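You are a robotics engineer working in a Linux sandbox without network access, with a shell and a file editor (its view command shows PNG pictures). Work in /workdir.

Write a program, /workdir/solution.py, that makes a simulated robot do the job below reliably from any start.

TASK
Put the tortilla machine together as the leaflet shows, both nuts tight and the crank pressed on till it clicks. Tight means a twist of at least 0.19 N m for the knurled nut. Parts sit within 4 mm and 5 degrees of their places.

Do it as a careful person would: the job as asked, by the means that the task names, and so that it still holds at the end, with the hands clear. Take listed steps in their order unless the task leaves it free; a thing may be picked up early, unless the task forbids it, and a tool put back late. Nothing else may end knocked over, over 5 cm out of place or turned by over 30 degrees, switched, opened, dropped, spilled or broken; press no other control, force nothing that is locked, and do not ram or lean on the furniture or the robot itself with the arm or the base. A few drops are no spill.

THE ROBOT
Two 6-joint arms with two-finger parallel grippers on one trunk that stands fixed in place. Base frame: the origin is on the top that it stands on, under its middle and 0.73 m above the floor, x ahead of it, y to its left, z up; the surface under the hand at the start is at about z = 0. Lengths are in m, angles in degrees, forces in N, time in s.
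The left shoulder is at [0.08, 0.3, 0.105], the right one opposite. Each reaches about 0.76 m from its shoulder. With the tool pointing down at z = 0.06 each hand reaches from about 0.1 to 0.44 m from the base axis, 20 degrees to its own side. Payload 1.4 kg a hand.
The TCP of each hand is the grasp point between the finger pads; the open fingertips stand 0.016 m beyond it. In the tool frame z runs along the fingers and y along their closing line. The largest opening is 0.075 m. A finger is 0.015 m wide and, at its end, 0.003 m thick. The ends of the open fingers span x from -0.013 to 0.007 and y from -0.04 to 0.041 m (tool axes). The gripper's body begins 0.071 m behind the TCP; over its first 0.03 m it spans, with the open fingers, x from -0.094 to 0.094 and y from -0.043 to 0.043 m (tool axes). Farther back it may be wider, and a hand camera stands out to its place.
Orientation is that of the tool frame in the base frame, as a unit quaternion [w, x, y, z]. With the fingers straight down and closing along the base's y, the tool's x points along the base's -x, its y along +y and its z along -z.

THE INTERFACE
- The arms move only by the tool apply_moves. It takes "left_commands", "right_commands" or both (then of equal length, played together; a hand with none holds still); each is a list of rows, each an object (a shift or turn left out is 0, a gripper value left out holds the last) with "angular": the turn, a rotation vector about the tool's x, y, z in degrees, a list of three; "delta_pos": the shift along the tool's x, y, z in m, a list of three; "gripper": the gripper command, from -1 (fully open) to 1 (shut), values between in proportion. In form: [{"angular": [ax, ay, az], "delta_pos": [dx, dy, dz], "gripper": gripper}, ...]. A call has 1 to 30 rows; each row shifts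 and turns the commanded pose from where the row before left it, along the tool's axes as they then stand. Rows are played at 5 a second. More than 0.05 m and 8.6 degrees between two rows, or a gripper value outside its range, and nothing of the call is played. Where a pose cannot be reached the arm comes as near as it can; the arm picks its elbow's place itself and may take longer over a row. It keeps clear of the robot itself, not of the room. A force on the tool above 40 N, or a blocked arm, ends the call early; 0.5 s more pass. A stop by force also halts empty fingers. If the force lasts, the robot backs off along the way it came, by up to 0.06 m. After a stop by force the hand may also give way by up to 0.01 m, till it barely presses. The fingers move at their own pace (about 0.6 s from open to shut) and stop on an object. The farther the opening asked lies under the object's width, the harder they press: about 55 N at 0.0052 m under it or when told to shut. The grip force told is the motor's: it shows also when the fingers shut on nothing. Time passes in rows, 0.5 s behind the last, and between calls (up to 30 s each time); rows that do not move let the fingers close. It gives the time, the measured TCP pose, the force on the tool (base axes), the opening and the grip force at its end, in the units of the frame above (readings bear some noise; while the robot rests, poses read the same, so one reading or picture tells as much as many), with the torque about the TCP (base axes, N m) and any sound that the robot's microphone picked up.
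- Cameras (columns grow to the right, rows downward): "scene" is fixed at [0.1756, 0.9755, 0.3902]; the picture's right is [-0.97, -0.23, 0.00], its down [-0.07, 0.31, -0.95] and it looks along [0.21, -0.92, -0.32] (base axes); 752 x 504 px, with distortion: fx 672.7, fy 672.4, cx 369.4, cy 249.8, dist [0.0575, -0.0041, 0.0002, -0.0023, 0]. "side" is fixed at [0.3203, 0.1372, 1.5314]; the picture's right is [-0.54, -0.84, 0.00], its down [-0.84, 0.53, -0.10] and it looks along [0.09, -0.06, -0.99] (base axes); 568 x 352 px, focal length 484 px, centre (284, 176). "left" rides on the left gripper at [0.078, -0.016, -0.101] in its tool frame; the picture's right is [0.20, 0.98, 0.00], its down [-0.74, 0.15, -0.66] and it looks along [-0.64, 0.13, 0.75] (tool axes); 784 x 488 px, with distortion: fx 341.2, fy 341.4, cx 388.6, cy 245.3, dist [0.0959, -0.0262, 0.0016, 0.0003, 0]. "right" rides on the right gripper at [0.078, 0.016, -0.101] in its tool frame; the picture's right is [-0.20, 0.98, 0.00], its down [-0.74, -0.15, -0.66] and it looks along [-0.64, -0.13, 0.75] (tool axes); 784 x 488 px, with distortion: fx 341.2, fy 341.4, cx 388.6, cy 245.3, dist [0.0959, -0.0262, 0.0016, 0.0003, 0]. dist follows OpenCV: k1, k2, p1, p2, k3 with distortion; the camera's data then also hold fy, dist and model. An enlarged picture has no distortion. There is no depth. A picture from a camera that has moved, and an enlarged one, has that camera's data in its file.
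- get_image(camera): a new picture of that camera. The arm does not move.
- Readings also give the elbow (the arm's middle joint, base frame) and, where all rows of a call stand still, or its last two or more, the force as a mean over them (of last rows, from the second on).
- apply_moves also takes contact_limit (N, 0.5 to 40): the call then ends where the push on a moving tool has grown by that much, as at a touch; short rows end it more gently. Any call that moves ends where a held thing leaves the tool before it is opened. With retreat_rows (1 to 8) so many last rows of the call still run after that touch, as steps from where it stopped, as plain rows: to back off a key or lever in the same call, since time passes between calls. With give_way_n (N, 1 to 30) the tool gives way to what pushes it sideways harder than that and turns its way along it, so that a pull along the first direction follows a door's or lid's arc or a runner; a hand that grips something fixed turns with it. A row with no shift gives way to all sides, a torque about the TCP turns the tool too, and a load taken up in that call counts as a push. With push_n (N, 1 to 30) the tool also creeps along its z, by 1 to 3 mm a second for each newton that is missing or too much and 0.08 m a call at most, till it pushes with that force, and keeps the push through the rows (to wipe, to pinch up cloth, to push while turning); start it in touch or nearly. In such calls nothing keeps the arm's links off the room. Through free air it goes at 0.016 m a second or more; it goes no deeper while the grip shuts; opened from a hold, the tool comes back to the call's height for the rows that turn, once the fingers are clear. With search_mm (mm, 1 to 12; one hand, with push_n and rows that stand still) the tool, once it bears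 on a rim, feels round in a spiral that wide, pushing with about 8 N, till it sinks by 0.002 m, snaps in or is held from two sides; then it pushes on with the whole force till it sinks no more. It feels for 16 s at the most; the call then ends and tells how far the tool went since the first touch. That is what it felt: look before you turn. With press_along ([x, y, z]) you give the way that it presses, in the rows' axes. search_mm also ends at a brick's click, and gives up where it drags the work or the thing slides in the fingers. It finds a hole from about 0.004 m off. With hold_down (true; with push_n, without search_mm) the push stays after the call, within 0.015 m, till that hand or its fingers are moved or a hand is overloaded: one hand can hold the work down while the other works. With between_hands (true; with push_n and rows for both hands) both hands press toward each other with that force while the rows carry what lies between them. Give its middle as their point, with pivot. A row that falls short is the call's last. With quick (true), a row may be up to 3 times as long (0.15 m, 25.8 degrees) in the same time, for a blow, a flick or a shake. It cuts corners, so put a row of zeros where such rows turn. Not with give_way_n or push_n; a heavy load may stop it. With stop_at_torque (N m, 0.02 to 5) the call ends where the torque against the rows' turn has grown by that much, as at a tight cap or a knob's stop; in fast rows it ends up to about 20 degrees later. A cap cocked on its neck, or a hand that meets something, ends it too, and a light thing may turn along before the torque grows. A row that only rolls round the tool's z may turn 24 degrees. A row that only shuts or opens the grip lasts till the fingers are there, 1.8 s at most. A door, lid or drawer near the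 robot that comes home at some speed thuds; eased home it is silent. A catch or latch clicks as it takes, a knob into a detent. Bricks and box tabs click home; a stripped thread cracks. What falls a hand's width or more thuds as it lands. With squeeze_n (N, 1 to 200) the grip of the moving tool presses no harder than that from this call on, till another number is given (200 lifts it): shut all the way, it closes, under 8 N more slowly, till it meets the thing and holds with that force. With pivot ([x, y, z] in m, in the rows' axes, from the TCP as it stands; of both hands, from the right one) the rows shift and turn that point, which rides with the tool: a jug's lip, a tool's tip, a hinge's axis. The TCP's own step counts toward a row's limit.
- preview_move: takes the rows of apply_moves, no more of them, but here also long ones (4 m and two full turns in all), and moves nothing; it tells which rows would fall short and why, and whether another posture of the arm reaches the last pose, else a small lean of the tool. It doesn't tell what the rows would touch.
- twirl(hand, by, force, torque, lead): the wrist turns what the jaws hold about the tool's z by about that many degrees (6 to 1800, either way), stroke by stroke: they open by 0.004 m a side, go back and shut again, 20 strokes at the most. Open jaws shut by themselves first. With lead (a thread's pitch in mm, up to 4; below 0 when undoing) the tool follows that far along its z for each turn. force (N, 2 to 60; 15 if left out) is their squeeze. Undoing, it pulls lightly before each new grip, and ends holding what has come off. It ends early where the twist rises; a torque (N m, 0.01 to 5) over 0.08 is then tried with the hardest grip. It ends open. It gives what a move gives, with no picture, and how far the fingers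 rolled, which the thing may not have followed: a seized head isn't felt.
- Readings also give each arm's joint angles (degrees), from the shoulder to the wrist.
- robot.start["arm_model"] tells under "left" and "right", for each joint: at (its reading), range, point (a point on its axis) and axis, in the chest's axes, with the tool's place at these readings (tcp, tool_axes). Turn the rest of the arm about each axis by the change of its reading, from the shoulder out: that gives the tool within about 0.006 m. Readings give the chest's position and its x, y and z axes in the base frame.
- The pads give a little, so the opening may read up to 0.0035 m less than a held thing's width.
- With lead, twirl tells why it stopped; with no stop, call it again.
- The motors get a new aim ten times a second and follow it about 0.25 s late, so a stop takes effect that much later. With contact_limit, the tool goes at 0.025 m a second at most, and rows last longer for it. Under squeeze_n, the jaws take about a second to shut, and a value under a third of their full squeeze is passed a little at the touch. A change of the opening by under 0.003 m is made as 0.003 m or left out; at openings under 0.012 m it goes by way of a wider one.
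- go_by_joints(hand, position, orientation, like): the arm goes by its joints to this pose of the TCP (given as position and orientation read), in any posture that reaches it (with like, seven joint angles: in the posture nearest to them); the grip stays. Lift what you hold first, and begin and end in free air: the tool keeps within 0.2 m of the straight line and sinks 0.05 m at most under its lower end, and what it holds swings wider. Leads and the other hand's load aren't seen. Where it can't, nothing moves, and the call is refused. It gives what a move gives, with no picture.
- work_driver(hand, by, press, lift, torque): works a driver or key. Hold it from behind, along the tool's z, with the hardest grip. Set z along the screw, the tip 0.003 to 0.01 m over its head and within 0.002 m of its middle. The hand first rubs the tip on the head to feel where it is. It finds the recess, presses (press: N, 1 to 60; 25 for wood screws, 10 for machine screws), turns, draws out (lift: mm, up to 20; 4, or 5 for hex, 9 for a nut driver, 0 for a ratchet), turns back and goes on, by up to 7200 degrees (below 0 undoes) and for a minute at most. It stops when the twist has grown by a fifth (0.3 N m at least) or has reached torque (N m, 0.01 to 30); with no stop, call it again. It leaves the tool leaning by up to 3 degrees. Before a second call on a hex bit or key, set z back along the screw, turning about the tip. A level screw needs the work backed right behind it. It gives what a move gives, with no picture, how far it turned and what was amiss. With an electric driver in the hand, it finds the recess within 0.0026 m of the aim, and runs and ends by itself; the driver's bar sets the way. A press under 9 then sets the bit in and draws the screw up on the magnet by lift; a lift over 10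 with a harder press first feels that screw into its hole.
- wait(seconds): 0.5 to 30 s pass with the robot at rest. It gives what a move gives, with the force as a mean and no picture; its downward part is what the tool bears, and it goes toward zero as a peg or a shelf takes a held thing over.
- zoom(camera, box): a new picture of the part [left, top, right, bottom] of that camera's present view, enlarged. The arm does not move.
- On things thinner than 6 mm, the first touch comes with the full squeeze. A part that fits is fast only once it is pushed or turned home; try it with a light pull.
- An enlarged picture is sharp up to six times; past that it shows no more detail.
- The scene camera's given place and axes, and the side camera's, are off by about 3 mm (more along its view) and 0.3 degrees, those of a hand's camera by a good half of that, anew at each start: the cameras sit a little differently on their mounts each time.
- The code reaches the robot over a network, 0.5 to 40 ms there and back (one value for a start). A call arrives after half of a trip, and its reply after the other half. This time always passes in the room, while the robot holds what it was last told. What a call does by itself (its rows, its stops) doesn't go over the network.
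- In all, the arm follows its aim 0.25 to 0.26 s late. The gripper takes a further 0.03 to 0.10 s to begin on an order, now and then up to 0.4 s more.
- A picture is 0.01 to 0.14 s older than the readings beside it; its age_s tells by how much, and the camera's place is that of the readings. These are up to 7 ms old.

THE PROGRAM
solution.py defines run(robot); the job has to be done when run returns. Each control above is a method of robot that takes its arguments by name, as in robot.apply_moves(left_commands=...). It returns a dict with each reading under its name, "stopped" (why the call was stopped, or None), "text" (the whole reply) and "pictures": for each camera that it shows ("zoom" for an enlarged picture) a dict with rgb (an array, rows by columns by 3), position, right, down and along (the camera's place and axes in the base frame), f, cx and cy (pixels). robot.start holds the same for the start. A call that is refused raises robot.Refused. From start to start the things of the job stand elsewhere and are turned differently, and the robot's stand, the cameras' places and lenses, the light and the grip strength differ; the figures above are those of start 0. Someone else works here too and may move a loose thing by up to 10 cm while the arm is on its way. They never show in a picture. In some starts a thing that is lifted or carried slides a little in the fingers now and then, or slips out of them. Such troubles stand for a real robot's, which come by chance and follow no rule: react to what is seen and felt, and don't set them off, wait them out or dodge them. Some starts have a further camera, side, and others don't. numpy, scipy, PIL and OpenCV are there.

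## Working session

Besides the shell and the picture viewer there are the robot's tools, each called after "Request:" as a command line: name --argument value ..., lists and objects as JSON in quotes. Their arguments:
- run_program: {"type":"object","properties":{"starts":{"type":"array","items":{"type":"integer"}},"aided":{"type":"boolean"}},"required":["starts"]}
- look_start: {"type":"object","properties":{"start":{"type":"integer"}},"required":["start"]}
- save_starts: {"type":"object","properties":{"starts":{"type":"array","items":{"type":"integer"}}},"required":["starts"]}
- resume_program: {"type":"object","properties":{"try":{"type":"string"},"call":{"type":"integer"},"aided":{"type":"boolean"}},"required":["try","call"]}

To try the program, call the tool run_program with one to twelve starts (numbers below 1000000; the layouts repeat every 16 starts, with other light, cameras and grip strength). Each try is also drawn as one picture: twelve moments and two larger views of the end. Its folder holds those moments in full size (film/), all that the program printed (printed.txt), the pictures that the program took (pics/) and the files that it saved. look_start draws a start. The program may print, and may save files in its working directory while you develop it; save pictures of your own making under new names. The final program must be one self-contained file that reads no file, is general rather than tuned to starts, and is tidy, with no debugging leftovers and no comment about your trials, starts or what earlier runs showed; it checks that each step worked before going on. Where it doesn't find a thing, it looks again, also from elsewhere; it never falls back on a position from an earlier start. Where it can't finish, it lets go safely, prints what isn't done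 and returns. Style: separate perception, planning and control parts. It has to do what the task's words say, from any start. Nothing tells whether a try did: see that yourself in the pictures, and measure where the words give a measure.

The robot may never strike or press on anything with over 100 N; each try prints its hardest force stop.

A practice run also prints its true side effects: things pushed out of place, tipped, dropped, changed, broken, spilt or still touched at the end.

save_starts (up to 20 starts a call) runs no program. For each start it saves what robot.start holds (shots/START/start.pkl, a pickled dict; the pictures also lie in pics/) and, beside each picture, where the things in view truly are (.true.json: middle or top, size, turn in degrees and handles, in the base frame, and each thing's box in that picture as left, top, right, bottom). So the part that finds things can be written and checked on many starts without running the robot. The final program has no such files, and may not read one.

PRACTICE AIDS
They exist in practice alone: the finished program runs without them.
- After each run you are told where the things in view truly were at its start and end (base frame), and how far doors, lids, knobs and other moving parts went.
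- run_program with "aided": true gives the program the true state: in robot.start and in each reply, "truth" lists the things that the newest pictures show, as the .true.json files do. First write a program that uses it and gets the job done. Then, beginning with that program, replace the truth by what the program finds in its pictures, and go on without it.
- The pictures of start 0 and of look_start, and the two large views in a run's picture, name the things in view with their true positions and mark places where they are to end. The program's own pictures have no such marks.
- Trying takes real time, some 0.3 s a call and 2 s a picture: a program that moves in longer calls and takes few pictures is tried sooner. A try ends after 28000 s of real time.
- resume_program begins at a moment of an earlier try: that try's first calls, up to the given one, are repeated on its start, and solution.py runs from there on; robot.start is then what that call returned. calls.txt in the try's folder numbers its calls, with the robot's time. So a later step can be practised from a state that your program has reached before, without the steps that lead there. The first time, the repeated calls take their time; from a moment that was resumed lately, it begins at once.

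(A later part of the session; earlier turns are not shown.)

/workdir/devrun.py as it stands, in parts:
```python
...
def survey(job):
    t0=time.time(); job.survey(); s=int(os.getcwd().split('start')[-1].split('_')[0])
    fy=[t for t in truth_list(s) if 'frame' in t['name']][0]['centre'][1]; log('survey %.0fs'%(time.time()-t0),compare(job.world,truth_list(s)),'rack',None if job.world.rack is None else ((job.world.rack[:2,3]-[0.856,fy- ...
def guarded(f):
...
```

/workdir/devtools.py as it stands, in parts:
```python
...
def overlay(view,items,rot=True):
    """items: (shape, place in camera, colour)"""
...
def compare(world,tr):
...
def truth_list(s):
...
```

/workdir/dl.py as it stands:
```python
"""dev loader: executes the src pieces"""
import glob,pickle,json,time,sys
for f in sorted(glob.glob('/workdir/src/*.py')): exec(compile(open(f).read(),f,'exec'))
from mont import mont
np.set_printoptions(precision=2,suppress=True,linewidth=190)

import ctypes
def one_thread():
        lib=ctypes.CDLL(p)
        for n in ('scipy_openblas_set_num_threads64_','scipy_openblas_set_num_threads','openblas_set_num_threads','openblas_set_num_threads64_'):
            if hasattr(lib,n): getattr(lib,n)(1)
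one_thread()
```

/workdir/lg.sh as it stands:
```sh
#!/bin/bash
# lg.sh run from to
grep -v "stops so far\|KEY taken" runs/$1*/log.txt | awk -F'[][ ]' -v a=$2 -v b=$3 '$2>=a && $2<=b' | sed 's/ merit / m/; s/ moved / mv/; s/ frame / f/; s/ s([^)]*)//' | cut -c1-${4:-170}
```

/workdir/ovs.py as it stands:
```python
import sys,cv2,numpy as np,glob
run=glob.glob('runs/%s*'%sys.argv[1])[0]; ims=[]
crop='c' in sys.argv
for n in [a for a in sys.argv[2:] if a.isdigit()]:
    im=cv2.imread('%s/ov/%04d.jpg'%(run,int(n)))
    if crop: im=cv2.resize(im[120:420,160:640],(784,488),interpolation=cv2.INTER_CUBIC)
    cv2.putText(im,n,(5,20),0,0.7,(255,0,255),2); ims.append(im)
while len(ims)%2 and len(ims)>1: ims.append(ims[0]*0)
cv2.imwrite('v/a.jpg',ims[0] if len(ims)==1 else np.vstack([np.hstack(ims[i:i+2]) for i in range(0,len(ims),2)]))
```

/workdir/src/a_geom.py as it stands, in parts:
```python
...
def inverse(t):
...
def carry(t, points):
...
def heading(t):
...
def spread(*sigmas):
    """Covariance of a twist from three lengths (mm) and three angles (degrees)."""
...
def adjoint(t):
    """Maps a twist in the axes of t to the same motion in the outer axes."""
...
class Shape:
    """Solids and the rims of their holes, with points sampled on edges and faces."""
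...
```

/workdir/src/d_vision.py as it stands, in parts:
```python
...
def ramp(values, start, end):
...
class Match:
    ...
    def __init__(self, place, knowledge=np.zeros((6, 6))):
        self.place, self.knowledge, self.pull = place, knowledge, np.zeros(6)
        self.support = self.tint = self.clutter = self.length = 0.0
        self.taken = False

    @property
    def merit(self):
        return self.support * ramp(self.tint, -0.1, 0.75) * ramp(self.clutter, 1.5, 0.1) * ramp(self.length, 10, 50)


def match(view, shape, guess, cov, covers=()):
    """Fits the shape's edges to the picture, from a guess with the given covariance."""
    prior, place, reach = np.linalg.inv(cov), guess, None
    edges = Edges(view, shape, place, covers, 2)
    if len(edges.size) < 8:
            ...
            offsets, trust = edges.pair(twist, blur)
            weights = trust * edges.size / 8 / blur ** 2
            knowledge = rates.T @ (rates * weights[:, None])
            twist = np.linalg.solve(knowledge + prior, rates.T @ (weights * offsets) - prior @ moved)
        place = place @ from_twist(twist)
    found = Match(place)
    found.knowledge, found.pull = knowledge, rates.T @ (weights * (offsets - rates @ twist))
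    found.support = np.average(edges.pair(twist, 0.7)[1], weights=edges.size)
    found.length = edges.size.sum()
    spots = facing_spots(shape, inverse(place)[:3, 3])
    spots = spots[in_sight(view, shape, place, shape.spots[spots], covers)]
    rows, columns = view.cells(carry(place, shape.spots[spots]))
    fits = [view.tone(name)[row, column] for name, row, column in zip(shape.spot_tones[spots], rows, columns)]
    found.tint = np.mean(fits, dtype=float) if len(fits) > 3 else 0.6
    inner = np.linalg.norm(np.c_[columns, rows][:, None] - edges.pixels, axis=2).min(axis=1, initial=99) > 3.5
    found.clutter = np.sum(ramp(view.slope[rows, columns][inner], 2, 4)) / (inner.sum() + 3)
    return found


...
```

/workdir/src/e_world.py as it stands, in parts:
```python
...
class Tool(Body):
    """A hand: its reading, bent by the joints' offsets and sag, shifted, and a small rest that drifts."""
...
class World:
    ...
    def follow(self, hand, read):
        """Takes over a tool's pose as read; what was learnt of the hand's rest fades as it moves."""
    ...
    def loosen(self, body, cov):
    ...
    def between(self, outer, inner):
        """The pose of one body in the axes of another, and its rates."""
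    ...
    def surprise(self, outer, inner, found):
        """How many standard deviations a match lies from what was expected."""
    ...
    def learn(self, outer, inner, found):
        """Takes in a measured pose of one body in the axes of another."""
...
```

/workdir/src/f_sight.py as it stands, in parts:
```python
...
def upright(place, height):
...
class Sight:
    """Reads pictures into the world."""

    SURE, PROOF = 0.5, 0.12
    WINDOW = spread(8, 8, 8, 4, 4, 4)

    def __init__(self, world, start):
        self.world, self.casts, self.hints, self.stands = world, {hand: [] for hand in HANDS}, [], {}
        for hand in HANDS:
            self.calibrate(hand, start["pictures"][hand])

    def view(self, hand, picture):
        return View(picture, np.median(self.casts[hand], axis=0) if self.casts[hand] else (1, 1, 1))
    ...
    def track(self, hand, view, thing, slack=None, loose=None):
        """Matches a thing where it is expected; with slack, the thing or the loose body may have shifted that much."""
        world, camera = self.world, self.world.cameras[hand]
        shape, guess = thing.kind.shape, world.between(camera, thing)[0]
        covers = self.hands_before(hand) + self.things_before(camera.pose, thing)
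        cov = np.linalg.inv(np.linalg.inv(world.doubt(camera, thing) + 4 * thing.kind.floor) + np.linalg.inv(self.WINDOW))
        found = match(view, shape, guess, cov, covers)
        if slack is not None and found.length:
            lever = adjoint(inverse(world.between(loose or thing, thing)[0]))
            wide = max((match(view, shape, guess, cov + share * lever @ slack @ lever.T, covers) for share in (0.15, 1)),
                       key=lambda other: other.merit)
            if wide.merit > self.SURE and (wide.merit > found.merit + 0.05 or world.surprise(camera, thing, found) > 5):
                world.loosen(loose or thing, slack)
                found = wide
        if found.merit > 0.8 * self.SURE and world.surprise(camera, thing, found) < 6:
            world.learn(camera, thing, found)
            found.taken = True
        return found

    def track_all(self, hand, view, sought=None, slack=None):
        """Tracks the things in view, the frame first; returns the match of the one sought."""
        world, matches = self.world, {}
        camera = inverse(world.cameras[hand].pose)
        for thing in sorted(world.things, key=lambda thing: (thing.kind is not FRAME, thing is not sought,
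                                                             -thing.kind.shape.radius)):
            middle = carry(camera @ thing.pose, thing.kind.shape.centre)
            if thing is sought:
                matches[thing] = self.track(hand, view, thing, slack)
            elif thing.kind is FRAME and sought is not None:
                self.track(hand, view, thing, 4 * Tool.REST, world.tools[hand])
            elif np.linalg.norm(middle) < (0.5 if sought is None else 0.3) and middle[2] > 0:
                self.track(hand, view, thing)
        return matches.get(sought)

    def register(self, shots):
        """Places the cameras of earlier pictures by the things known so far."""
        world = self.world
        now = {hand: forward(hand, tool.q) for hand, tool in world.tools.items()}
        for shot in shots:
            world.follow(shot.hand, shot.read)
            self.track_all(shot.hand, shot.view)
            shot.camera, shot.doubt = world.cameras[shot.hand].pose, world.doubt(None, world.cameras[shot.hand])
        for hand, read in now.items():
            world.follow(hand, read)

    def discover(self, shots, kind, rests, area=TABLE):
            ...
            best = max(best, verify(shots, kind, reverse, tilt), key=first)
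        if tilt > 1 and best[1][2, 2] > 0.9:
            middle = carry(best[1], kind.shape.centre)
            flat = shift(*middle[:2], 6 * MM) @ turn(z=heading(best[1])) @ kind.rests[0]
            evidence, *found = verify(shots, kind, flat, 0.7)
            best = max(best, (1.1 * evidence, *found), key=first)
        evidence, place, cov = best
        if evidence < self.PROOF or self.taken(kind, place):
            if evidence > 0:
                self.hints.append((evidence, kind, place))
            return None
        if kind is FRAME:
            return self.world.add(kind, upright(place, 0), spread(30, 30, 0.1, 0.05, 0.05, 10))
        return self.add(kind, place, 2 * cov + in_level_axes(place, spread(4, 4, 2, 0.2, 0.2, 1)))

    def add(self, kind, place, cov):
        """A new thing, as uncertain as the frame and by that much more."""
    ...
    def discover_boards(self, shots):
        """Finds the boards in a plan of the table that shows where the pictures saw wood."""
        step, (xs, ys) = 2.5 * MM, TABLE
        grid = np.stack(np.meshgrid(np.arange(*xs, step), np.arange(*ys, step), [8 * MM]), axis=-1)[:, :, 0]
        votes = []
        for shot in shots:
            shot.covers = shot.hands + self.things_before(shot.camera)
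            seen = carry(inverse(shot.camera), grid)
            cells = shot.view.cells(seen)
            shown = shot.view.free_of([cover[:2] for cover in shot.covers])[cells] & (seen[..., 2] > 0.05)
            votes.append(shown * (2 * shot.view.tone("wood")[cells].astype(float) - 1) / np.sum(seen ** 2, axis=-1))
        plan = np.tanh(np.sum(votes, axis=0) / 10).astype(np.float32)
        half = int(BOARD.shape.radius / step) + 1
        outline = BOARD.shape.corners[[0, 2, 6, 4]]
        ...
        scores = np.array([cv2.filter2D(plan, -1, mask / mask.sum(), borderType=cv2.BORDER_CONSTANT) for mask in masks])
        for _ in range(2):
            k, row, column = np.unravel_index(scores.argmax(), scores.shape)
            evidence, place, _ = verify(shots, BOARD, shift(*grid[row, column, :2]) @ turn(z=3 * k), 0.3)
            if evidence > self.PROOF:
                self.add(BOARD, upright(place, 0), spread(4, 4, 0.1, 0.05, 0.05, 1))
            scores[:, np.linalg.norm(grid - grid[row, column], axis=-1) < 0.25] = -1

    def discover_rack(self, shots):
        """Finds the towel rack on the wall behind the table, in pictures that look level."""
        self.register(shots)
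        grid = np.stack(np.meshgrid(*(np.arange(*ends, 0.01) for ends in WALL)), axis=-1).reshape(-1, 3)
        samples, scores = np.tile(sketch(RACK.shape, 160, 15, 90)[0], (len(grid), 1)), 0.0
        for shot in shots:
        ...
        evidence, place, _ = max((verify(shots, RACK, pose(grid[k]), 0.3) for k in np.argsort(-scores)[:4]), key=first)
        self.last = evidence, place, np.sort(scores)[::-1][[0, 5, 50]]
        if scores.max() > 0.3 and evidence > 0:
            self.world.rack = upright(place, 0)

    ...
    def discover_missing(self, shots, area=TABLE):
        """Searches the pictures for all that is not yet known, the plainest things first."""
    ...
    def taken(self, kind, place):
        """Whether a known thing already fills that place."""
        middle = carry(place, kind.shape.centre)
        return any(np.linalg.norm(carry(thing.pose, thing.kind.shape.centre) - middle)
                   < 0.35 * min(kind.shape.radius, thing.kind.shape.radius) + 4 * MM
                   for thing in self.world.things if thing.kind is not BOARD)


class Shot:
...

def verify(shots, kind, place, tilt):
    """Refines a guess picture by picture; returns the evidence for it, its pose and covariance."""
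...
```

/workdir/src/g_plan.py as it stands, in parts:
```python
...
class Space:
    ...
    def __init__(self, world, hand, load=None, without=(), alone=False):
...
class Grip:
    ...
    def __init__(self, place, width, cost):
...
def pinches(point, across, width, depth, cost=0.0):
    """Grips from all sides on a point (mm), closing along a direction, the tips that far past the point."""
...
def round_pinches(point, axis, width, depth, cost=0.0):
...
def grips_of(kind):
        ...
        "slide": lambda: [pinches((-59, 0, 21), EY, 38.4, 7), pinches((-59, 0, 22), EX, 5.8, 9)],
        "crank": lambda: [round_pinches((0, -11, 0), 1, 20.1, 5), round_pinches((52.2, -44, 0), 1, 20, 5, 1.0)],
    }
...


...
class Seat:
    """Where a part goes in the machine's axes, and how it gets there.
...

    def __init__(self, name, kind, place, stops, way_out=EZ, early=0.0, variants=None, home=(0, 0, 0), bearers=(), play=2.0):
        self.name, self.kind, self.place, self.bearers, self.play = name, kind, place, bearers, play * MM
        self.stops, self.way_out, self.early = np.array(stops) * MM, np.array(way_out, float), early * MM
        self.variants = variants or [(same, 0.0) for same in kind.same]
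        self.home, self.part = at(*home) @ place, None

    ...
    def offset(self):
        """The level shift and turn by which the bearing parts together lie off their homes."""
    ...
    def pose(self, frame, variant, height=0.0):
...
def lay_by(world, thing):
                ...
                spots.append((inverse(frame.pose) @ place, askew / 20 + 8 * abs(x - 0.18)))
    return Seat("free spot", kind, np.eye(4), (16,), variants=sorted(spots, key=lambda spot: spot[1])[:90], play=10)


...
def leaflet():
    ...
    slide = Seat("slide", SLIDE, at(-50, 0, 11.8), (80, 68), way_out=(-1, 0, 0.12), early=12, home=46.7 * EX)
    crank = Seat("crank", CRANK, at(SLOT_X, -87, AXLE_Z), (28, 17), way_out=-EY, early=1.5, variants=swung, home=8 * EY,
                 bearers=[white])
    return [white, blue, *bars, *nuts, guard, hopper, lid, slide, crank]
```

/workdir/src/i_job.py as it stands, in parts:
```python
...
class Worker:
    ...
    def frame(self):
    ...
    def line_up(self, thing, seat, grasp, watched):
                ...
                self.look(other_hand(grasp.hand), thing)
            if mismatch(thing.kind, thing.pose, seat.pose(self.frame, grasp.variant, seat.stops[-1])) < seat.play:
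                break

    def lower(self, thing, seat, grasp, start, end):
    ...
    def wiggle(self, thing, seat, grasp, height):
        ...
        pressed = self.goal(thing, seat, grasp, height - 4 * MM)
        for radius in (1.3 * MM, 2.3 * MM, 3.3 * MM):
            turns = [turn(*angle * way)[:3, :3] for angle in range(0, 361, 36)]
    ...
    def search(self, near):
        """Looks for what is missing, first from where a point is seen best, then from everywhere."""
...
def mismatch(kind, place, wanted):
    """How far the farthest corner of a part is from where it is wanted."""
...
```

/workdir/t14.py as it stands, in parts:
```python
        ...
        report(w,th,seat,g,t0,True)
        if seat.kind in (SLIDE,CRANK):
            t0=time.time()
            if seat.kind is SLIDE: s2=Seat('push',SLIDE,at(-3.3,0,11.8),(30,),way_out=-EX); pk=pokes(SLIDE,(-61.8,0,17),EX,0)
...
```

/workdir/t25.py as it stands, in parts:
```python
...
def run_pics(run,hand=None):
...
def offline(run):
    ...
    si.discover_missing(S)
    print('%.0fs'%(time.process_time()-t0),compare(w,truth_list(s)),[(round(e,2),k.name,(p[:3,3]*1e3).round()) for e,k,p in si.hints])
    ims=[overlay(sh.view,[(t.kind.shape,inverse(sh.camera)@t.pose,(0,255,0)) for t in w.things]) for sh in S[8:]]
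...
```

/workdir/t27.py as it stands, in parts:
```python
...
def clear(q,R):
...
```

```bash
cd /workdir && cat > t29.py <<'E'
from t25 import *
import inspect
s,w,si,shots=offline(sys.argv[1]); S=shots[1:9]+shots[10:]
orig=cv2.filter2D; keep={}
def f2(plan,*a,**k): keep['plan']=plan; return orig(plan,*a,**k)
cv2.filter2D=f2
v=dl.verify
def ver(shots,kind,place,tilt):
    out=v(shots,kind,place,tilt)
    if kind in (BOARD,CRANK): print(kind.name,(place[:2,3]*1e3).round(),round(heading(place)),'->',round(out[0],2),(out[1][:3,3]*1e3).round(),round(heading(out[1])))
    return out
dl.verify=ver
si.discover_missing(S)
print(compare(w,truth_list(s)))
cv2.imwrite('v/plan_%s.png'%sys.argv[1],cv2.rotate(((keep['plan']+1)*127).astype(np.uint8),cv2.ROTATE_90_CLOCKWISE))
E
python - <<'E'
import re
p='/workdir/src/d_vision.py'; s=open(p).read()
s=s.replace("""    inner = np.linalg.norm(np.c_[columns, rows][:, None] - edges.pixels, axis=2).min(axis=1, initial=99) > 3.5
""","""    inner = np.linalg.norm(np.c_[columns, rows][:, None] - edges.pixels, axis=2).min(axis=1, initial=99) > 3.5
    inner &= (shape.spot_tones[spots] != "steel") | (shape.spot_normals[spots, 2] > 0.999)
""")
open(p,'w').write(s)
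E
(python t29.py 022_start6 > v/a.txt &  python t29.py 022_start2 > v/b.txt; wait); cat v/a.txt v/b.txt; python -c "
import cv2,numpy as np
cv2.imwrite('v/a.jpg',cv2.resize(np.vstack([cv2.imread('v/plan_022_start%d.png'%s) for s in (6,2)]),None,fx=1.5,fy=1.5))"
```

```text
crank [ 351. -457.] 7 -> -0.17 [ 355. -459.   -1.] 3
crank [ 346. -467.] 30 -> 0.03 [ 358. -461.   -4.] 7
crank [571.  97.] -30 -> -1.49 [562. 105.   7.] -30
crank [534. 211.] -15 -> -0.69 [534. 211.  14.] -15
crank [ 358. -461.] -173 -> -1.84 [ 358. -461.   -4.] -173
crank [ 358. -459.] 7 -> 0.19 [ 350. -453.   16.] 8
board [378. 217.] 0 -> 1.48 [379. 218.   1.] 0
board [265. 657.] 90 -> -0.21 [271. 659.  -0.] 90
frame [ 1 -1 -1] 0; whit [-2  1  2] 0; blue [-2  1  3] 1; bar [0 1 0] 1; bar [1 0 0] 10; guard [-2  2  1] 0; hopper [ 5 -1 -4] 2; lid [ 6 -5 -1] 1; slide [ 3 -3 -1] 1; nut [-2  1  1] 0; nut [-1  0  0] 0; crank [ 4 -4 -3] 1; board [-1  1  0] 0; board [-41 604   0] 8 !!!
crank [ 310. -220.] 0 -> 1.39 [ 303. -220.   17.] 2
crank [532. 352.] 0 -> -1.09 [530. 354.  14.] -1
crank [528. 326.] 7 -> -0.78 [530. 329.  12.] 13
crank [ 295. -220.] 0 -> 1.37 [ 302. -220.   17.] 2
crank [ 303. -220.] -178 -> -0.85 [ 305. -246.   13.] 179
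crank [ 303. -220.] 2 -> 1.38 [ 302. -221.   18.] 2
board [383. 420.] 3 -> 1.15 [386. 421.   1.] 3
board [ 380. -165.] 0 -> 0.9 [ 383. -166.    0.] 3
frame [21  0 -1] 2 !!!; whit [4 0 2] 2; blue [ 4 -2  4] 2; bar [12  3  3] 2; bar [14  4  2] 3; guard [ 3  4 -1] 3; hopper [ 28 -16  -1] 3 !!!; lid [  5 -12   0] 9; slide [15 10 11] 4 !!!; nut [14  0  5] 3; nut [ 7 -3  1] 0; crank [ 4 -3  1] 3; board [ 8 -6  0] 3; board [15  2  0] 2 !!!
```

View /workdir/v/a.jpg

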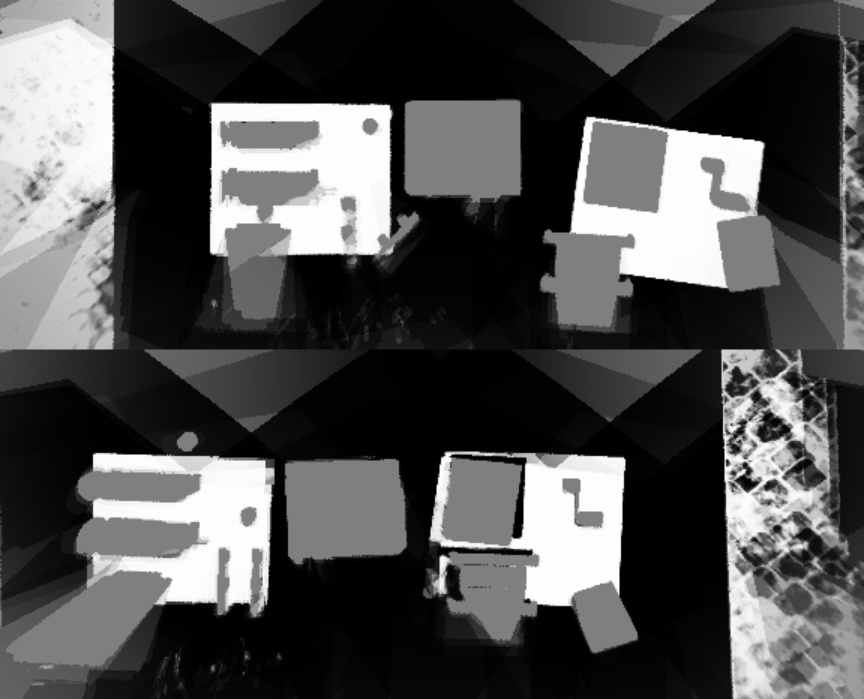

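```bash
cd /workdir && cat > t30.py <<'E'
from t25 import *
s,w,si,shots=offline(sys.argv[1]); S=shots[1:9]+shots[10:]
tr=Sight.track; line=[]
def track(self,hand,view,thing,slack=None,loose=None):
    cam=w.cameras[hand]; g=w.between(cam,thing)[0]; sur=w.surprise
    val=[]
    w.surprise=lambda *a:(val.append(sur(*a)),val[-1])[1]
    f=tr(self,hand,view,thing,slack,loose); del w.surprise
    if f.length>100: line.append('%s %.2f%s/%.0f'%(thing.kind.name[:4],f.merit,'' if f.taken else 'X',val[-1] if val else -1))
    return f
Sight.track=track
ta=Sight.track_all
def tall(self,hand,view,*a):
    line.clear(); ta(self,hand,view,*a); fr=w.all(FRAME)
    print(hand[0],[i for i,x in enumerate(shots) if x.view is view],(fr[0].pose[:2,3]*1e3).round(),'%.1f'%heading(fr[0].pose),' '.join(line))
Sight.track_all=tall
si.discover_missing(S)
print(compare(w,truth_list(s)))
for h in HANDS: print(h,w.tools[h].bend.round(1),(w.tools[h].offset*1e3).round())
E
python t30.py 022_start2 | cut -c1-210
```

```text
l [1] [339. 141.] -4.0 fram 0.43/2
l [2] [339. 141.] -4.0 fram 0.40X/-1
l [3] [339. 141.] -4.0 fram 0.73X/15
l [4] [339. 141.] -4.0 fram 0.41X/6
l [5] [339. 141.] -4.0 fram 0.73X/14
l [6] [339. 141.] -4.0 
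l [7] [339. 141.] -4.0 fram 0.40X/7
l [8] [339. 141.] -4.0 fram 0.00X/-1
r [10] [339. 141.] -4.0 
r [11] [340. 141.] -2.3 fram 0.48/2
r [12] [341. 138.] -2.7 fram 0.64/1
r [13] [340. 138.] -2.0 fram 0.70/2
r [14] [340. 138.] -2.0 
r [15] [340. 138.] -2.0 
r [16] [340. 138.] -2.0 
r [17] [340. 138.] -2.0 
l [1] [339. 138.] -1.9 fram 0.47/3 slid 0.32X/-1
l [2] [335. 138.] -1.0 fram 0.62X/17 hopp 0.49/5 slid 0.57/6
l [3] [342. 137.] -2.1 fram 0.74X/17 hopp 0.39X/-1 slid 0.67/5
l [4] [342. 138.] -2.1 fram 0.42X/9 hopp 0.14X/-1 slid 0.63/4 blue 0.69/2
l [5] [342. 137.] -2.1 fram 0.30X/-1 hopp 0.10X/-1 blue 0.70/2
l [6] [342. 135.] -2.1 blue 0.73/4
l [7] [342. 134.] -2.1 fram 0.21X/-1 blue 0.68/3 crad 0.50/1
l [8] [343. 133.] -2.2 blue 0.75/2 crad 0.54/0
r [10] [343. 133.] -2.2 fram 0.53/0 hopp 0.21X/-1 slid 0.27X/-1
r [11] [343. 134.] -2.1 fram 0.48/1 hopp 0.19X/-1 slid 0.24X/-1
r [12] [343. 134.] -2.2 fram 0.63/1 hopp 0.25X/-1 slid 0.26X/-1
r [13] [343. 134.] -2.1 fram 0.70/2 hopp 0.19X/-1 slid 0.27X/-1
r [14] [343. 134.] -2.1 hopp 0.16X/-1 slid 0.23X/-1
r [15] [343. 134.] -2.1 
r [16] [343. 134.] -2.1 hopp 0.09X/-1
r [17] [343. 134.] -2.1 
l [1] [344. 133.] -2.3 fram 0.55X/6 boar 0.81/3 slid 0.49/1 bear 0.78/4 bear 0.78/3 nut 0.90/1
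l [2] [344. 133.] -2.3 fram 0.61X/14 slid 0.59/3
l [3] [344. 132.] -2.2 fram 0.70X/15 boar 0.70/1 boar 0.57X/8 hopp 0.38X/-1 slid 0.48/4 bear 0.79/4 bear 0.79/3 nut 0.90/3
l [4] [345. 131.] -2.4 fram 0.29X/-1 boar 0.86/3 whit 0.76/1 slid 0.67/5 blue 0.72/1 crad 0.63/1 gear 0.64/1 bear 0.46/5 bear 0.60/3 hold 0.67/2 nut 0.25X/-1
l [5] [346. 132.] -2.3 fram 0.53X/14 boar 0.88/2 whit 0.72/3 hopp 0.05X/-1 blue 0.71/0 crad 0.57/1 gear 0.74/3 bear 0.58/2 bear 0.67/2 hold 0.59/2 nut 0.37X/-1
l [6] [346. 131.] -2.4 boar 0.36X/-1 whit 0.75/2 blue 0.73/1 crad 0.56/1 gear 0.80/2 bear 0.63/4 bear 0.59/2 hold 0.57/1
l [7] [346. 131.] -2.4 fram 0.26X/-1 boar 0.33X/-1 whit 0.65/1 blue 0.69/1 crad 0.50/1 crad 0.49/1 bear 0.43/1 bear 0.52/1 nut 0.30X/-1 nut 0.89/0
l [8] [346. 132.] -2.4 boar 0.43/2 whit 0.73/2 blue 0.75/1 crad 0.53/0 crad 0.54/1 gear 0.79/1 bear 0.59/2 bear 0.57/2 hold 0.51/1
r [10] [346. 132.] -2.4 fram 0.52/0 boar 0.79/1 hopp 0.22X/-1 slid 0.27X/-1 lid 0.67/1 cran 0.75/1
r [11] [346. 132.] -2.3 fram 0.47/1 boar 0.70/3 hopp 0.18X/-1 slid 0.21X/-1 lid 0.68/1 cran 0.69/2
r [12] [346. 133.] -2.3 fram 0.64/1 boar 0.82/3 hopp 0.24X/-1 slid 0.20X/-1 lid 0.62/2 cran 0.69/1
r [13] [346. 133.] -2.3 fram 0.69/1 boar 0.78/2 hopp 0.20X/-1 slid 0.18X/-1 lid 0.62/1 cran 0.76/1
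r [14] [346. 133.] -2.3 boar 0.79/1 hopp 0.21X/-1 slid 0.10X/-1 lid 0.64/0 cran 0.74/2
r [15] [346. 133.] -2.3 boar 0.77/1 lid 0.61/2
r [16] [346. 133.] -2.3 boar 0.83/2 hopp 0.08X/-1 lid 0.58/1 cran 0.68/2
r [17] [346. 133.] -2.3 boar 0.92/1 lid 0.57/1
frame [21  0 -1] 2 !!!; whit [4 0 2] 2; blue [ 4 -2  4] 2; bar [12  3  3] 2; bar [14  4  2] 3; guard [ 3  4 -1] 3; hopper [ 28 -16  -1] 3 !!!; lid [  5 -12   0] 9; slide [15 10 11] 4 !!!; nut [14  0  5] 3; nut 
left [-1.6  1.  -1.7 -0.9  0.2 -0.3 -0.1  0.6 -0.9  0.   0. ] [  1. -12.   4.]
right [-1.7 -0.2 -0.7  1.4  0.8  1.4  0.5  0.  -0.3 -0.   0.4] [ 4.  7. -2.]
```

```bash
cd /workdir && ./lg.sh 022_start4 39 70 150 | head -20; python ovs.py 022_start4 50 52 2>/dev/null; ls runs/022_start4/ov | tr '\n' ' '
```

```text
[40 85s]  look l white roller m0.76  mv(0.2 -0.0 -0.2|0.0 -0.1 0.1) at (47.8 329.1 37.0|0.4 0.0 0.5) f-0.23
[42 86s]  look l white roller m0.74  mv(0.0 0.0 -0.1|0.0 -0.1 0.0) at (47.8 329.1 36.9|0.4 -0.0 0.5) f-0.00
[42 86s] approach white roller left c0.2 rel0.0 w46.0 (-0.8 7.8 4.0|117.4 115.2 2.0)
[45 92s]  fingers l 0.0 -> 45.4 F 59.5
[47 94s]  look l white roller m0.52  mv(0.2 -0.2 0.3|-0.3 0.5 -0.0) at (48.2 329.2 63.8|0.1 -0.1 0.4) f-0.00
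[49 100s]  look l white roller m0.40 NOT TAKEN mv(2.0 0.2 -3.3|0.1 0.3 -0.3) at (27.8 -3.0 136.4|0.1 -0.9 -0.4) f0.68
[49 100s] PRINT white roller: the white roller is not where it was
[50 101s]  fingers l 0.0 -> 45.1 F 60.1
[52 107s]  look l white roller m0.49  mv(2.2 -1.2 -1.9|0.2 -0.3 0.1) at (-145.8 124.8 37.9|-0.0 -0.3 0.4) f0.63
[55 111s]  look l white roller m0.48  mv(-0.2 0.1 -0.3|0.0 -0.2 0.1) at (-146.4 123.4 38.3|0.4 -0.6 0.2) f0.60
[59 115s]  lower 16.0->-1.0: 0.8 [ 0. -2.  0.]
[61 116s]  look l white roller m0.44  mv(-0.8 -0.4 0.1|0.1 -0.2 -0.2) at (-145.6 122.6 23.9|-0.1 -0.7 -0.2) f0.60
[64 120s]  look l white roller m0.69  mv(0.7 -0.1 -0.3|0.0 1.2 0.2) at (-144.9 122.5 23.6|-0.1 0.5 0.0) f0.63
0004.jpg 0006.jpg 0008.jpg 0010.jpg 0012.jpg 0014.jpg 0016.jpg 0018.jpg 0020.jpg 0022.jpg 0024.jpg 0026.jpg 0028.jpg 0030.jpg 0032.jpg 0034.jpg 0036.jpg 0038.jpg 0040.jpg 0042.jpg 0047.jpg 0049.jpg 0052.jpg 0055.jpg 0061.jpg 0064.jpg 0066.jpg 0068.jpg 0070.jpg 0073.jpg 0075.jpg 0081.jpg 0083.jpg 0087.jpg 0090.jpg 0093.jpg 0105.jpg 0108.jpg 0110.jpg 0112.jpg 0117.jpg 0119.jpg 0122.jpg 0125.jpg 0131.jpg 0141.jpg 0143.jpg 0145.jpg 0147.jpg 0149.jpg 0150.jpg 
```

```bash
cd /workdir && python ovs.py 022_start4 49 61
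```

```text
(no output)
```

View /workdir/v/a.jpg

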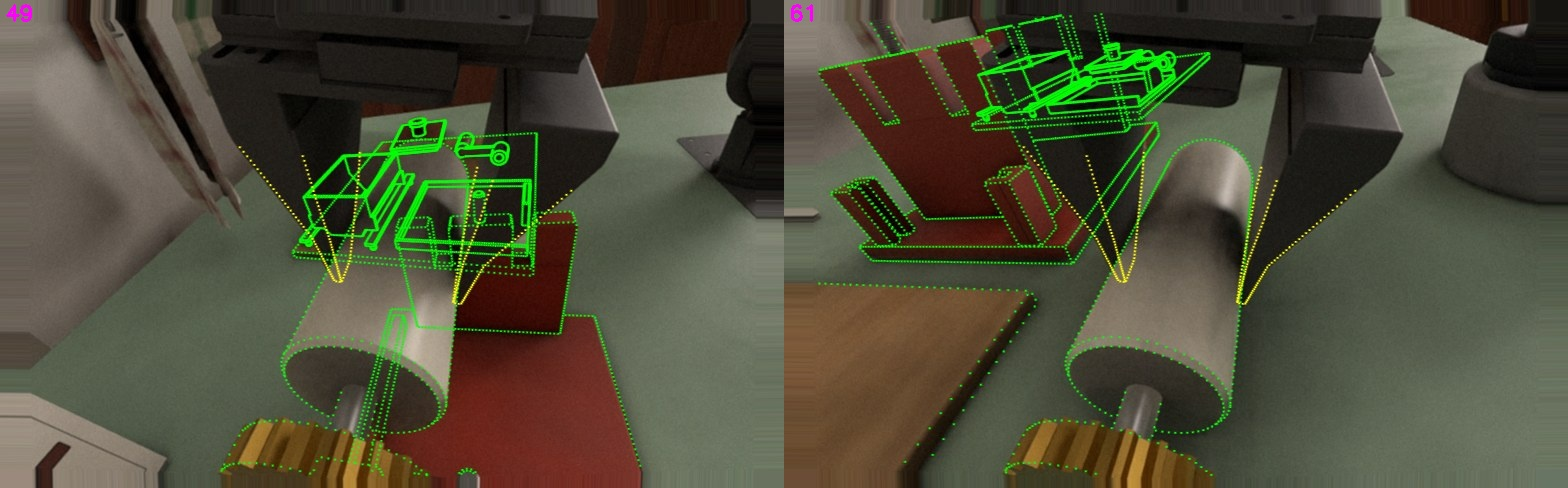

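```bash
cd /workdir && cat runs/0{16,17,18,19,20,22}_*/log.txt | grep " look " | python -c "
import sys,re,collections,numpy as np
d=collections.defaultdict(list); f=[]
for l in sys.stdin:
    m=re.search(r'look \w (.*) merit ([\d.]+) (NOT TAKEN)?.*frame (-?[\d.]+)',l)
    if m: d[m[1]].append(float(m[2])*(-1 if m[3] else 1)); f.append(float(m[4]))
for k,v in d.items(): v=np.array(v); print(k,len(v),np.percentile(v[v>0],[0,10,50,90]).round(2),'rejected',-v[v<=0])
f=np.array(f); print('frame',np.percentile(f[f>0],[0,5,10,50,90]),np.sort(-f[(f<0)&(f>-1)]))"
```

```text
white roller 65 [0.44 0.49 0.69 0.86] rejected [0.4]
blue roller 41 [0.71 0.72 0.79 0.86] rejected []
bearing bar 86 [0.51 0.74 0.82 0.88] rejected []
nut 47 [0.74 0.78 0.86 0.9 ] rejected []
gear guard 9 [0.65 0.75 0.84 0.87] rejected []
hopper 87 [0.68 0.71 0.76 0.8 ] rejected []
lid 16 [0.44 0.53 0.66 0.69] rejected []
slide 34 [0.43 0.66 0.72 0.79] rejected [0.]
crank 56 [0.59 0.61 0.66 0.79] rejected [0.05 0.01 0.02 0.   0.   0.   0.09]
frame [0.41  0.45  0.5   0.67  0.752] [0.05 0.05 0.05 0.05 0.05 0.05 0.06 0.06 0.07 0.08 0.09 0.09 0.1  0.1
 0.12 0.12 0.12 0.13 0.13 0.14 0.14 0.14 0.14 0.14 0.14 0.14 0.14 0.14
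 0.15 0.15 0.15 0.15 0.15 0.15 0.15 0.15 0.15 0.15 0.15 0.15 0.15 0.15
 0.16 0.16 0.16 0.16 0.16 0.16 0.16 0.16 0.16 0.16 0.16 0.16 0.16 0.16
 0.17 0.18 0.18 0.18 0.2  0.21 0.21 0.22 0.22 0.23 0.29 0.33 0.34 0.36
 0.36 0.37 0.39 0.39 0.39 0.4  0.4  0.68 0.7  0.7  0.71 0.72]
```

```bash
cd /workdir && python - <<'E'
def sub(p,a,b):
    s=open(p).read(); assert s.count(a)==1,(p,a,s.count(a)); open(p,'w').write(s.replace(a,b))
v='src/d_vision.py'
sub(v,"""        self.support = self.tint = self.clutter = self.length = 0.0
        self.taken = False
""","""        self.support = self.tint = self.clutter = self.length = self.reach = 0.0
        self.taken = False
""")
sub(v,"""ramp(self.length, 10, 50)

""","""ramp(self.length, 10, 50)

    def credible(self, least):
        \"\"\"The wider the search was, the better a match has to be.\"\"\"
        return self.merit > least + 0.13 * ramp(self.reach, 8, 30)

""")
sub(v,"    found.length = edges.size.sum()\n","    found.length, found.reach = edges.size.sum(), widest\n")
f='src/f_sight.py'
s=open(f).read()
a=s.index("        found = match(view, shape, guess, cov, covers)\n"); b=s.index("    def track_all")
s=s[:a]+'''        found, least = match(view, shape, guess, cov, covers), self.FAIR if isinstance(thing.parent, Tool) else self.GOOD

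        def likely(candidate):
            return candidate.credible(least) and world.surprise(camera, thing, candidate) < 5

        if slack is not None and found.length and not (thing.kind is FRAME and found.merit > 0.6 and likely(found)):
            lever = adjoint(inverse(world.between(loose or thing, thing)[0]))
            wide = max((match(view, shape, guess, cov + share * lever @ slack @ lever.T, covers) for share in (0.15, 1)),
                       key=lambda other: other.merit)
            if wide.credible(least) and (wide.merit > found.merit + 0.05 or not likely(found)):
                found = wide
                if world.surprise(camera, thing, found) > 2.5:
                    world.loosen(loose or thing, slack)
        if likely(found):
            world.learn(camera, thing, found)
            found.taken = True
        return found

'''+s[b:]
open(f,'w').write(s)
sub(f,"    SURE, PROOF = 0.5, 0.12\n","    FAIR, GOOD, SURE, PROOF = 0.3, 0.4, 0.5, 0.12\n")
sub(f,"self.world, self.casts, self.hints, self.stands = world, {hand: [] for hand in HANDS}, [], {}","self.world, self.casts, self.stands = world, {hand: [] for hand in HANDS}, {}")
sub(f,"""            if evidence > 0:
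                self.hints.append((evidence, kind, place))
""","")
sub(f,"        self.last = evidence, place, np.sort(scores)[::-1][[0, 5, 50]]\n","")
sub(f,"""            elif thing.kind is FRAME and sought is not None:
                self.track(hand, view, thing, 4 * Tool.REST, world.tools[hand])""","""            elif thing.kind is FRAME:
                self.track(hand, view, thing, 6 * Tool.REST, world.tools[hand])""")
sub(f,"""        for shot in shots:
            world.follow(shot.hand, shot.read)
""","""        for shot in nearest_first(shots, carry(world.all(FRAME)[0].pose, FRAME.shape.centre)):
            world.follow(shot.hand, shot.read)
""")
sub(f,"""def verify(shots""","""def nearest_first(shots, point):
    \"\"\"The pictures in the order of how near and how central they show a point.\"\"\"
    offsets = [carry(inverse(shot.camera), point) for shot in shots]
    return [shots[k] for k in np.argsort([np.linalg.norm(offset) + np.hypot(*offset[:2]) for offset in offsets])]


def verify(shots""")
sub(f,"""    middle = carry(place, kind.shape.centre)
    offsets = [carry(inverse(shot.camera), middle) for shot in shots]
    ranks = [np.linalg.norm(offset) + np.hypot(*offset[:2]) for offset in offsets]
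    for k in np.argsort(ranks)[:7]:
        shot, back = shots[k], inverse(shots[k].camera)
""","""    for shot in nearest_first(shots, carry(place, kind.shape.centre))[:7]:
        back = inverse(shot.camera)
""")
sub(f,"""        for _ in range(2):
            k, row, column""","""        for _ in range(5):
            k, row, column""")
sub(f,"""            if evidence > self.PROOF:
                self.add(BOARD, upright(place, 0), spread(4, 4, 0.1, 0.05, 0.05, 1))
            scores[:, np.linalg.norm(grid - grid[row, column], axis=-1) < 0.25] = -1
""","""            if evidence > self.PROOF:
                self.add(BOARD, upright(place, 0), spread(4, 4, 0.1, 0.05, 0.05, 1))
            if len(self.world.all(BOARD)) == 2:
                break
            scores[:, np.linalg.norm(grid - grid[row, column], axis=-1) < (0.25 if evidence > self.PROOF else 0.1)] = -1
""")
sub(f,"""        self.register(shots)
        grid = np.stack(np.meshgrid(*(np.arange(*ends, 0.01)""","""        self.register(shots)
        grid = np.stack(np.meshgrid(*(np.arange(*ends, 0.01)""")
sub('devrun.py',",'%.2f'%job.sight.last[0],job.sight.last[2])",")")
sub('t25.py',",[(round(e,2),k.name,(p[:3,3]*1e3).round()) for e,k,p in si.hints])",")")
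E
(python t30.py 022_start2 | cut -c1-150 > v/a.txt &  (python t25.py 022_start6;python t25.py 022_start4) > v/b.txt; wait); head -34 v/a.txt; python - <<'E'
print(open('/workdir/v/a.txt').read().split('\n')[-4:])
E
cat v/b.txt
```

```text
l [3] [334. 126.] 1.2 fram 0.73/2
l [1] [336. 122.] 0.9 fram 0.73/1
l [4] [335. 123.] 1.0 fram 0.73/1
l [5] [335. 122.] 0.9 fram 0.73/2
l [2] [334. 123.] 0.7 fram 0.72/2
r [11] [334. 123.] 0.7 fram 0.42X/-1
l [7] [333. 124.] 0.7 fram 0.67/2
r [12] [327. 129.] 0.2 fram 0.64/2
l [8] [327. 129.] 0.2 
l [6] [327. 129.] 0.2 
r [10] [327. 128.] 0.2 fram 0.50/0
r [13] [327. 129.] 0.2 fram 0.68/2
r [14] [327. 129.] 0.2 
r [16] [327. 129.] 0.2 
r [17] [327. 129.] 0.2 
r [15] [327. 129.] 0.2 
l [3] [327. 129.] 0.2 fram 0.72/1 hopp 0.74/1 slid 0.66/3
l [4] [327. 129.] 0.3 fram 0.73/1 hopp 0.73/2 slid 0.66/4 blue 0.73/1
l [1] [328. 129.] 0.3 fram 0.72/1 slid 0.77/3
l [5] [328. 129.] 0.2 fram 0.73/2 hopp 0.64/0 blue 0.74/1
l [2] [328. 128.] 0.2 fram 0.72/2 hopp 0.76/3 slid 0.71/2
r [11] [327. 128.] 0.2 fram 0.48/1 hopp 0.74/2 slid 0.39X/-1
l [7] [327. 129.] 0.2 fram 0.68/2 blue 0.71/1 crad 0.51/1
r [12] [327. 128.] 0.1 fram 0.63/1 hopp 0.74/1 slid 0.40X/8
l [8] [327. 128.] 0.1 blue 0.76/2 crad 0.52/0
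l [6] [327. 128.] 0.1 blue 0.72/2
r [10] [327. 128.] 0.1 fram 0.50/0 hopp 0.70/1 slid 0.37X/-1
r [13] [327. 129.] 0.1 fram 0.68/1 hopp 0.74/1 slid 0.38X/-1
r [14] [326. 128.] -0.0 hopp 0.74/3 slid 0.34X/-1
r [16] [326. 128.] -0.0 hopp 0.46/1
r [17] [326. 128.] -0.0 
r [15] [326. 128.] -0.0 
l [3] [326. 128.] -0.1 fram 0.72/1 boar 0.80/0 boar 0.88/1 hopp 0.73/1 slid 0.65/4 bear 0.80/1 bear 0.79/1 nut 0.90/0
l [4] [326. 128.] -0.1 fram 0.73/1 boar 0.89/2 whit 0.78/0 hopp 0.73/3 slid 0.71/3 blue 0.73/1 crad 0.66/1 gear 0.68/1 bear 0.73/1 bear 0.80/1 hold 0.
['frame [ 1 -5 -1] 0; whit [ 1 -5  1] 0; blue [ 1 -5  1] 0; bar [ 1 -5 -1] 0; bar [ 1 -5 -1] 0; guard [ 2 -4 -1] 1; hopper [ 1 -7 -1] 1; lid [ 2 -9  0] ', 'left [ 0.8 -0.2 -0.  -3.  -0.3 -0.1  0.7 -0.4 -0.1  0.9 -0.3] [-12.  -2.   2.]', 'right [ 0.6 -0.2 -0.9  1.4  0.8  1.4  0.2  0.1 -0.4 -0.1  0.6] [ 1. -9. -3.]', '']
49s frame [-2  1  0] 0; whit [-3  2  2] 0; blue [-3  2  3] 1; bar [-2  2  0] 1; bar [-1  1  0] 10; guard [-3  2  1] 0; hopper [ 1  0 -2] 2; lid [ 4 -4 -3] 1; slide [-1 -1  1] 1; nut [-3  2  2] 0; nut [-2  2  0] 0; crank [-1 -1 -1] 0; board [-3  2  0] 0; board [-2 -1  0] 0
52s frame [-3 -1  0] 0; whit [-5  0  2] 1; blue [-5  0  2] 1; bar [-3  0  0] 2; bar [-2 -2 -1] 7; guard [-4  1  0] 0; hopper [-2 -3 -1] 0; lid [-1 -4  0] 0; slide [-3 -3  1] 0; nut [-4  1  0] 0; nut [-4  0 -1] 0; crank [-2 -3  0] 1; board [-4  0  0] 0; board [-2 -3  0] 0
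```

```bash
cd /workdir && python - <<'E'
def sub(p,a,b):
    s=open(p).read(); assert s.count(a)==1,(p,a,s.count(a)); open(p,'w').write(s.replace(a,b))
g='src/g_plan.py'
sub(g,'''[round_pinches((0, -11, 0), 1, 20.1, 5), round_pinches((52.2, -44, 0), 1, 20, 5, 1.0)],''','''[pinches((x, -22.8, 0), EY, 4.8, 5.5, (x - 21.5) / 5) for x in (21.5, 24)],''')
sub(g,'''    crank = Seat("crank", CRANK, at(SLOT_X, -87, AXLE_Z), (28, 17), way_out=-EY, early=1.5, variants=swung, home=8 * EY,
                 bearers=[white])''','''    crank = Seat("crank", CRANK, at(SLOT_X, -88, AXLE_Z), (30, 17), way_out=-EY, variants=swung, home=2 * EY,
                 bearers=[white], play=3.5)''')
j='src/i_job.py'
sub(j,'''            if mismatch(thing.kind, thing.pose, seat.pose(self.frame, grasp.variant, seat.stops[-1])) < seat.play:
                break
''','''            wanted = seat.pose(self.frame, grasp.variant, seat.stops[-1])
            aside = np.linalg.norm(np.cross((thing.pose - wanted)[:3, 3], self.frame.pose[:3, :3] @ seat.way_out))
            if mismatch(thing.kind, thing.pose, wanted) < seat.play and aside < seat.aim:
                break
''')
sub(j,"for radius in (1.3 * MM, 2.3 * MM, 3.3 * MM):","for radius in np.array([1.5, 2.7, 4, 5.5]) * MM:")
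sub(g,'''    def __init__(self, name, kind, place, stops, way_out=EZ, early=0.0, variants=None, home=(0, 0, 0), bearers=(), play=2.0):
        self.name, self.kind, self.place, self.bearers, self.play = name, kind, place, bearers, play * MM
''','''    def __init__(self, name, kind, place, stops, way_out=EZ, early=0.0, variants=None, home=(0, 0, 0), bearers=(),
                 play=2.0, aim=1.0):
        self.name, self.kind, self.place, self.bearers = name, kind, place, bearers
        self.play, self.aim = play * MM, aim * MM
''')
sub(g,"bearers=[white], play=3.5)","bearers=[white], play=3.5, aim=0.6)")
sub(g,"[:90], play=10)","[:90], play=10, aim=10)")
s=open('t14.py').read()
s=s.replace("if seat.kind in (SLIDE,CRANK):\n            t0","if seat.kind in (SLIDE,):\n            t0"); open('t14.py','w').write(s)
E
(python t14.py 0 1 2 3 4 5 6 7 crank > v/a.txt & python t14.py 8 9 10 11 12 13 14 15 crank > v/b.txt; wait); cat v/a.txt v/b.txt | grep -v start
```

```text
   direct None via [ 154. -167.] 0
  free spot    r c0.8 rel0.0 w5 at [ 20 -23  10] z [ 0. -0. -1.] [ 0.  0. -1.] sl 34 34 room 4.5 4.5 over -113  1s
   crank NONE
   direct None via [ 154. -167.] 0
  free spot    r c0.8 rel0.0 w5 at [ 20 -23  10] z [ 0.  0. -1.] [ 0.  0. -1.] sl 32 34 room 4.5 4.5 over -72  0s
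   crank NONE
   direct None via [154. -67.] 0
  free spot    r c0.8 rel0.0 w5 at [ 20 -23  10] z [ 0.  0. -1.] [ 0.  0. -1.] sl 33 37 room 4.5 4.5 over -100  0s
   crank NONE
   direct None via [154. -67.] 0
  free spot    r c0.8 rel0.0 w5 at [ 20 -23  10] z [ 0.  0. -1.] [ 0.  0. -1.] sl 33 37 room 4.5 4.5 over -97  0s
   crank NONE
   direct None via [ 154. -167.] 0
  free spot    r c0.8 rel0.0 w5 at [ 20 -23  10] z [ 0. -0. -1.] [ 0.  0. -1.] sl 33 34 room 4.5 4.5 over -96  0s
   crank NONE
   direct None via [ 154. -167.] 0
  free spot    r c0.8 rel0.0 w5 at [ 20 -23  10] z [ 0. -0. -1.] [ 0.  0. -1.] sl 33 34 room 4.5 4.5 over -84  0s
   crank NONE
   direct None via [154. 133.] 0
  free spot    r c0.8 rel0.0 w5 at [ 20 -23  10] z [ 0.  0. -1.] [ 0.  0. -1.] sl 27 22 room 4.5 4.5 over -53  0s
   crank NONE
   direct None via [ 154. -167.] 0
  free spot    r c0.8 rel0.0 w5 at [ 20 -23  10] z [ 0. -0. -1.] [ 0.  0. -1.] sl 34 34 room 4.5 4.5 over -101  0s
   crank NONE
   direct None via [154. -67.] 0
  free spot    r c1.8 rel0.0 w5 at [ 18 -23  10] z [ 0.2 -0.  -1. ] [ 0.2  0.  -1. ] sl 44 41 room 3.2 3.3 over -119  1s
   crank NONE
   direct None via [ 154. -167.] 0
  free spot    r c0.8 rel0.0 w5 at [ 20 -23  10] z [ 0. -0. -1.] [ 0.  0. -1.] sl 33 34 room 4.5 4.5 over -97  0s
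   crank NONE
   direct None via [ 154. -167.] 0
  free spot    r c0.8 rel0.0 w5 at [ 20 -23  10] z [ 0. -0. -1.] [ 0.  0. -1.] sl 34 34 room 4.5 4.5 over -101  0s
   crank NONE
   direct None via [154. -67.] 0
  free spot    r c0.8 rel0.0 w5 at [ 20 -23  10] z [ 0.  0. -1.] [ 0.  0. -1.] sl 33 37 room 4.5 4.5 over -100  1s
   crank NONE
   direct None via [154. -67.] 0
  free spot    r c0.8 rel0.0 w5 at [ 20 -23  10] z [ 0. -0. -1.] [ 0.  0. -1.] sl 32 37 room 4.5 4.5 over -78  1s
   crank NONE
   direct None via [ 154. -167.] 0
  free spot    r c0.8 rel0.0 w5 at [ 20 -23  10] z [ 0. -0. -1.] [ 0.  0. -1.] sl 32 34 room 4.5 4.5 over -77  0s
   crank NONE
   direct None via [154. 133.] 0
  free spot    r c0.8 rel0.0 w5 at [ 20 -23  10] z [ 0.  0. -1.] [ 0.  0. -1.] sl 29 22 room 4.5 4.5 over -93  0s
   crank NONE
   direct None via [154. 133.] 0
  free spot    r c1.8 rel0.0 w5 at [ 18 -23  10] z [ 0.2  0.  -1. ] [ 0.2  0.  -1. ] sl 42 26 room 3.2 3.3 over -88  0s
   crank NONE
```

```bash
cd /workdir && cat > t31.py <<'E'
from t25 import *
s,w,si,shots=offline('022_start6')
ims=[]
for sh,h in ((shots[14],'right'),(shots[9],'right')):
    T=inverse(w.cameras[h].place)
    im=overlay(sh.view,[(Shape([box((-94,10),(-60,60),(-78,-49))]),T,(0,255,0)),(Shape([box((-94,10),(-43,43),(-78,-49))]),T,(0,0,255))])
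    ims.append(cv2.resize(np.clip(im[:200]*2.0,0,255).astype(np.uint8),None,fx=2,fy=2,interpolation=cv2.INTER_CUBIC))
P=run_pics('022_start2')
p=[p for n,p in P if n=='124_left'][0]; ims.append(cv2.resize(np.clip(p['rgb'][::-1,::-1,::-1]*1.5,0,255).astype(np.uint8)[:260],None,fx=2,fy=2))
cv2.imwrite('v/a.jpg',np.vstack(ims))
E
python t31.py
```

```text
(no output)
```

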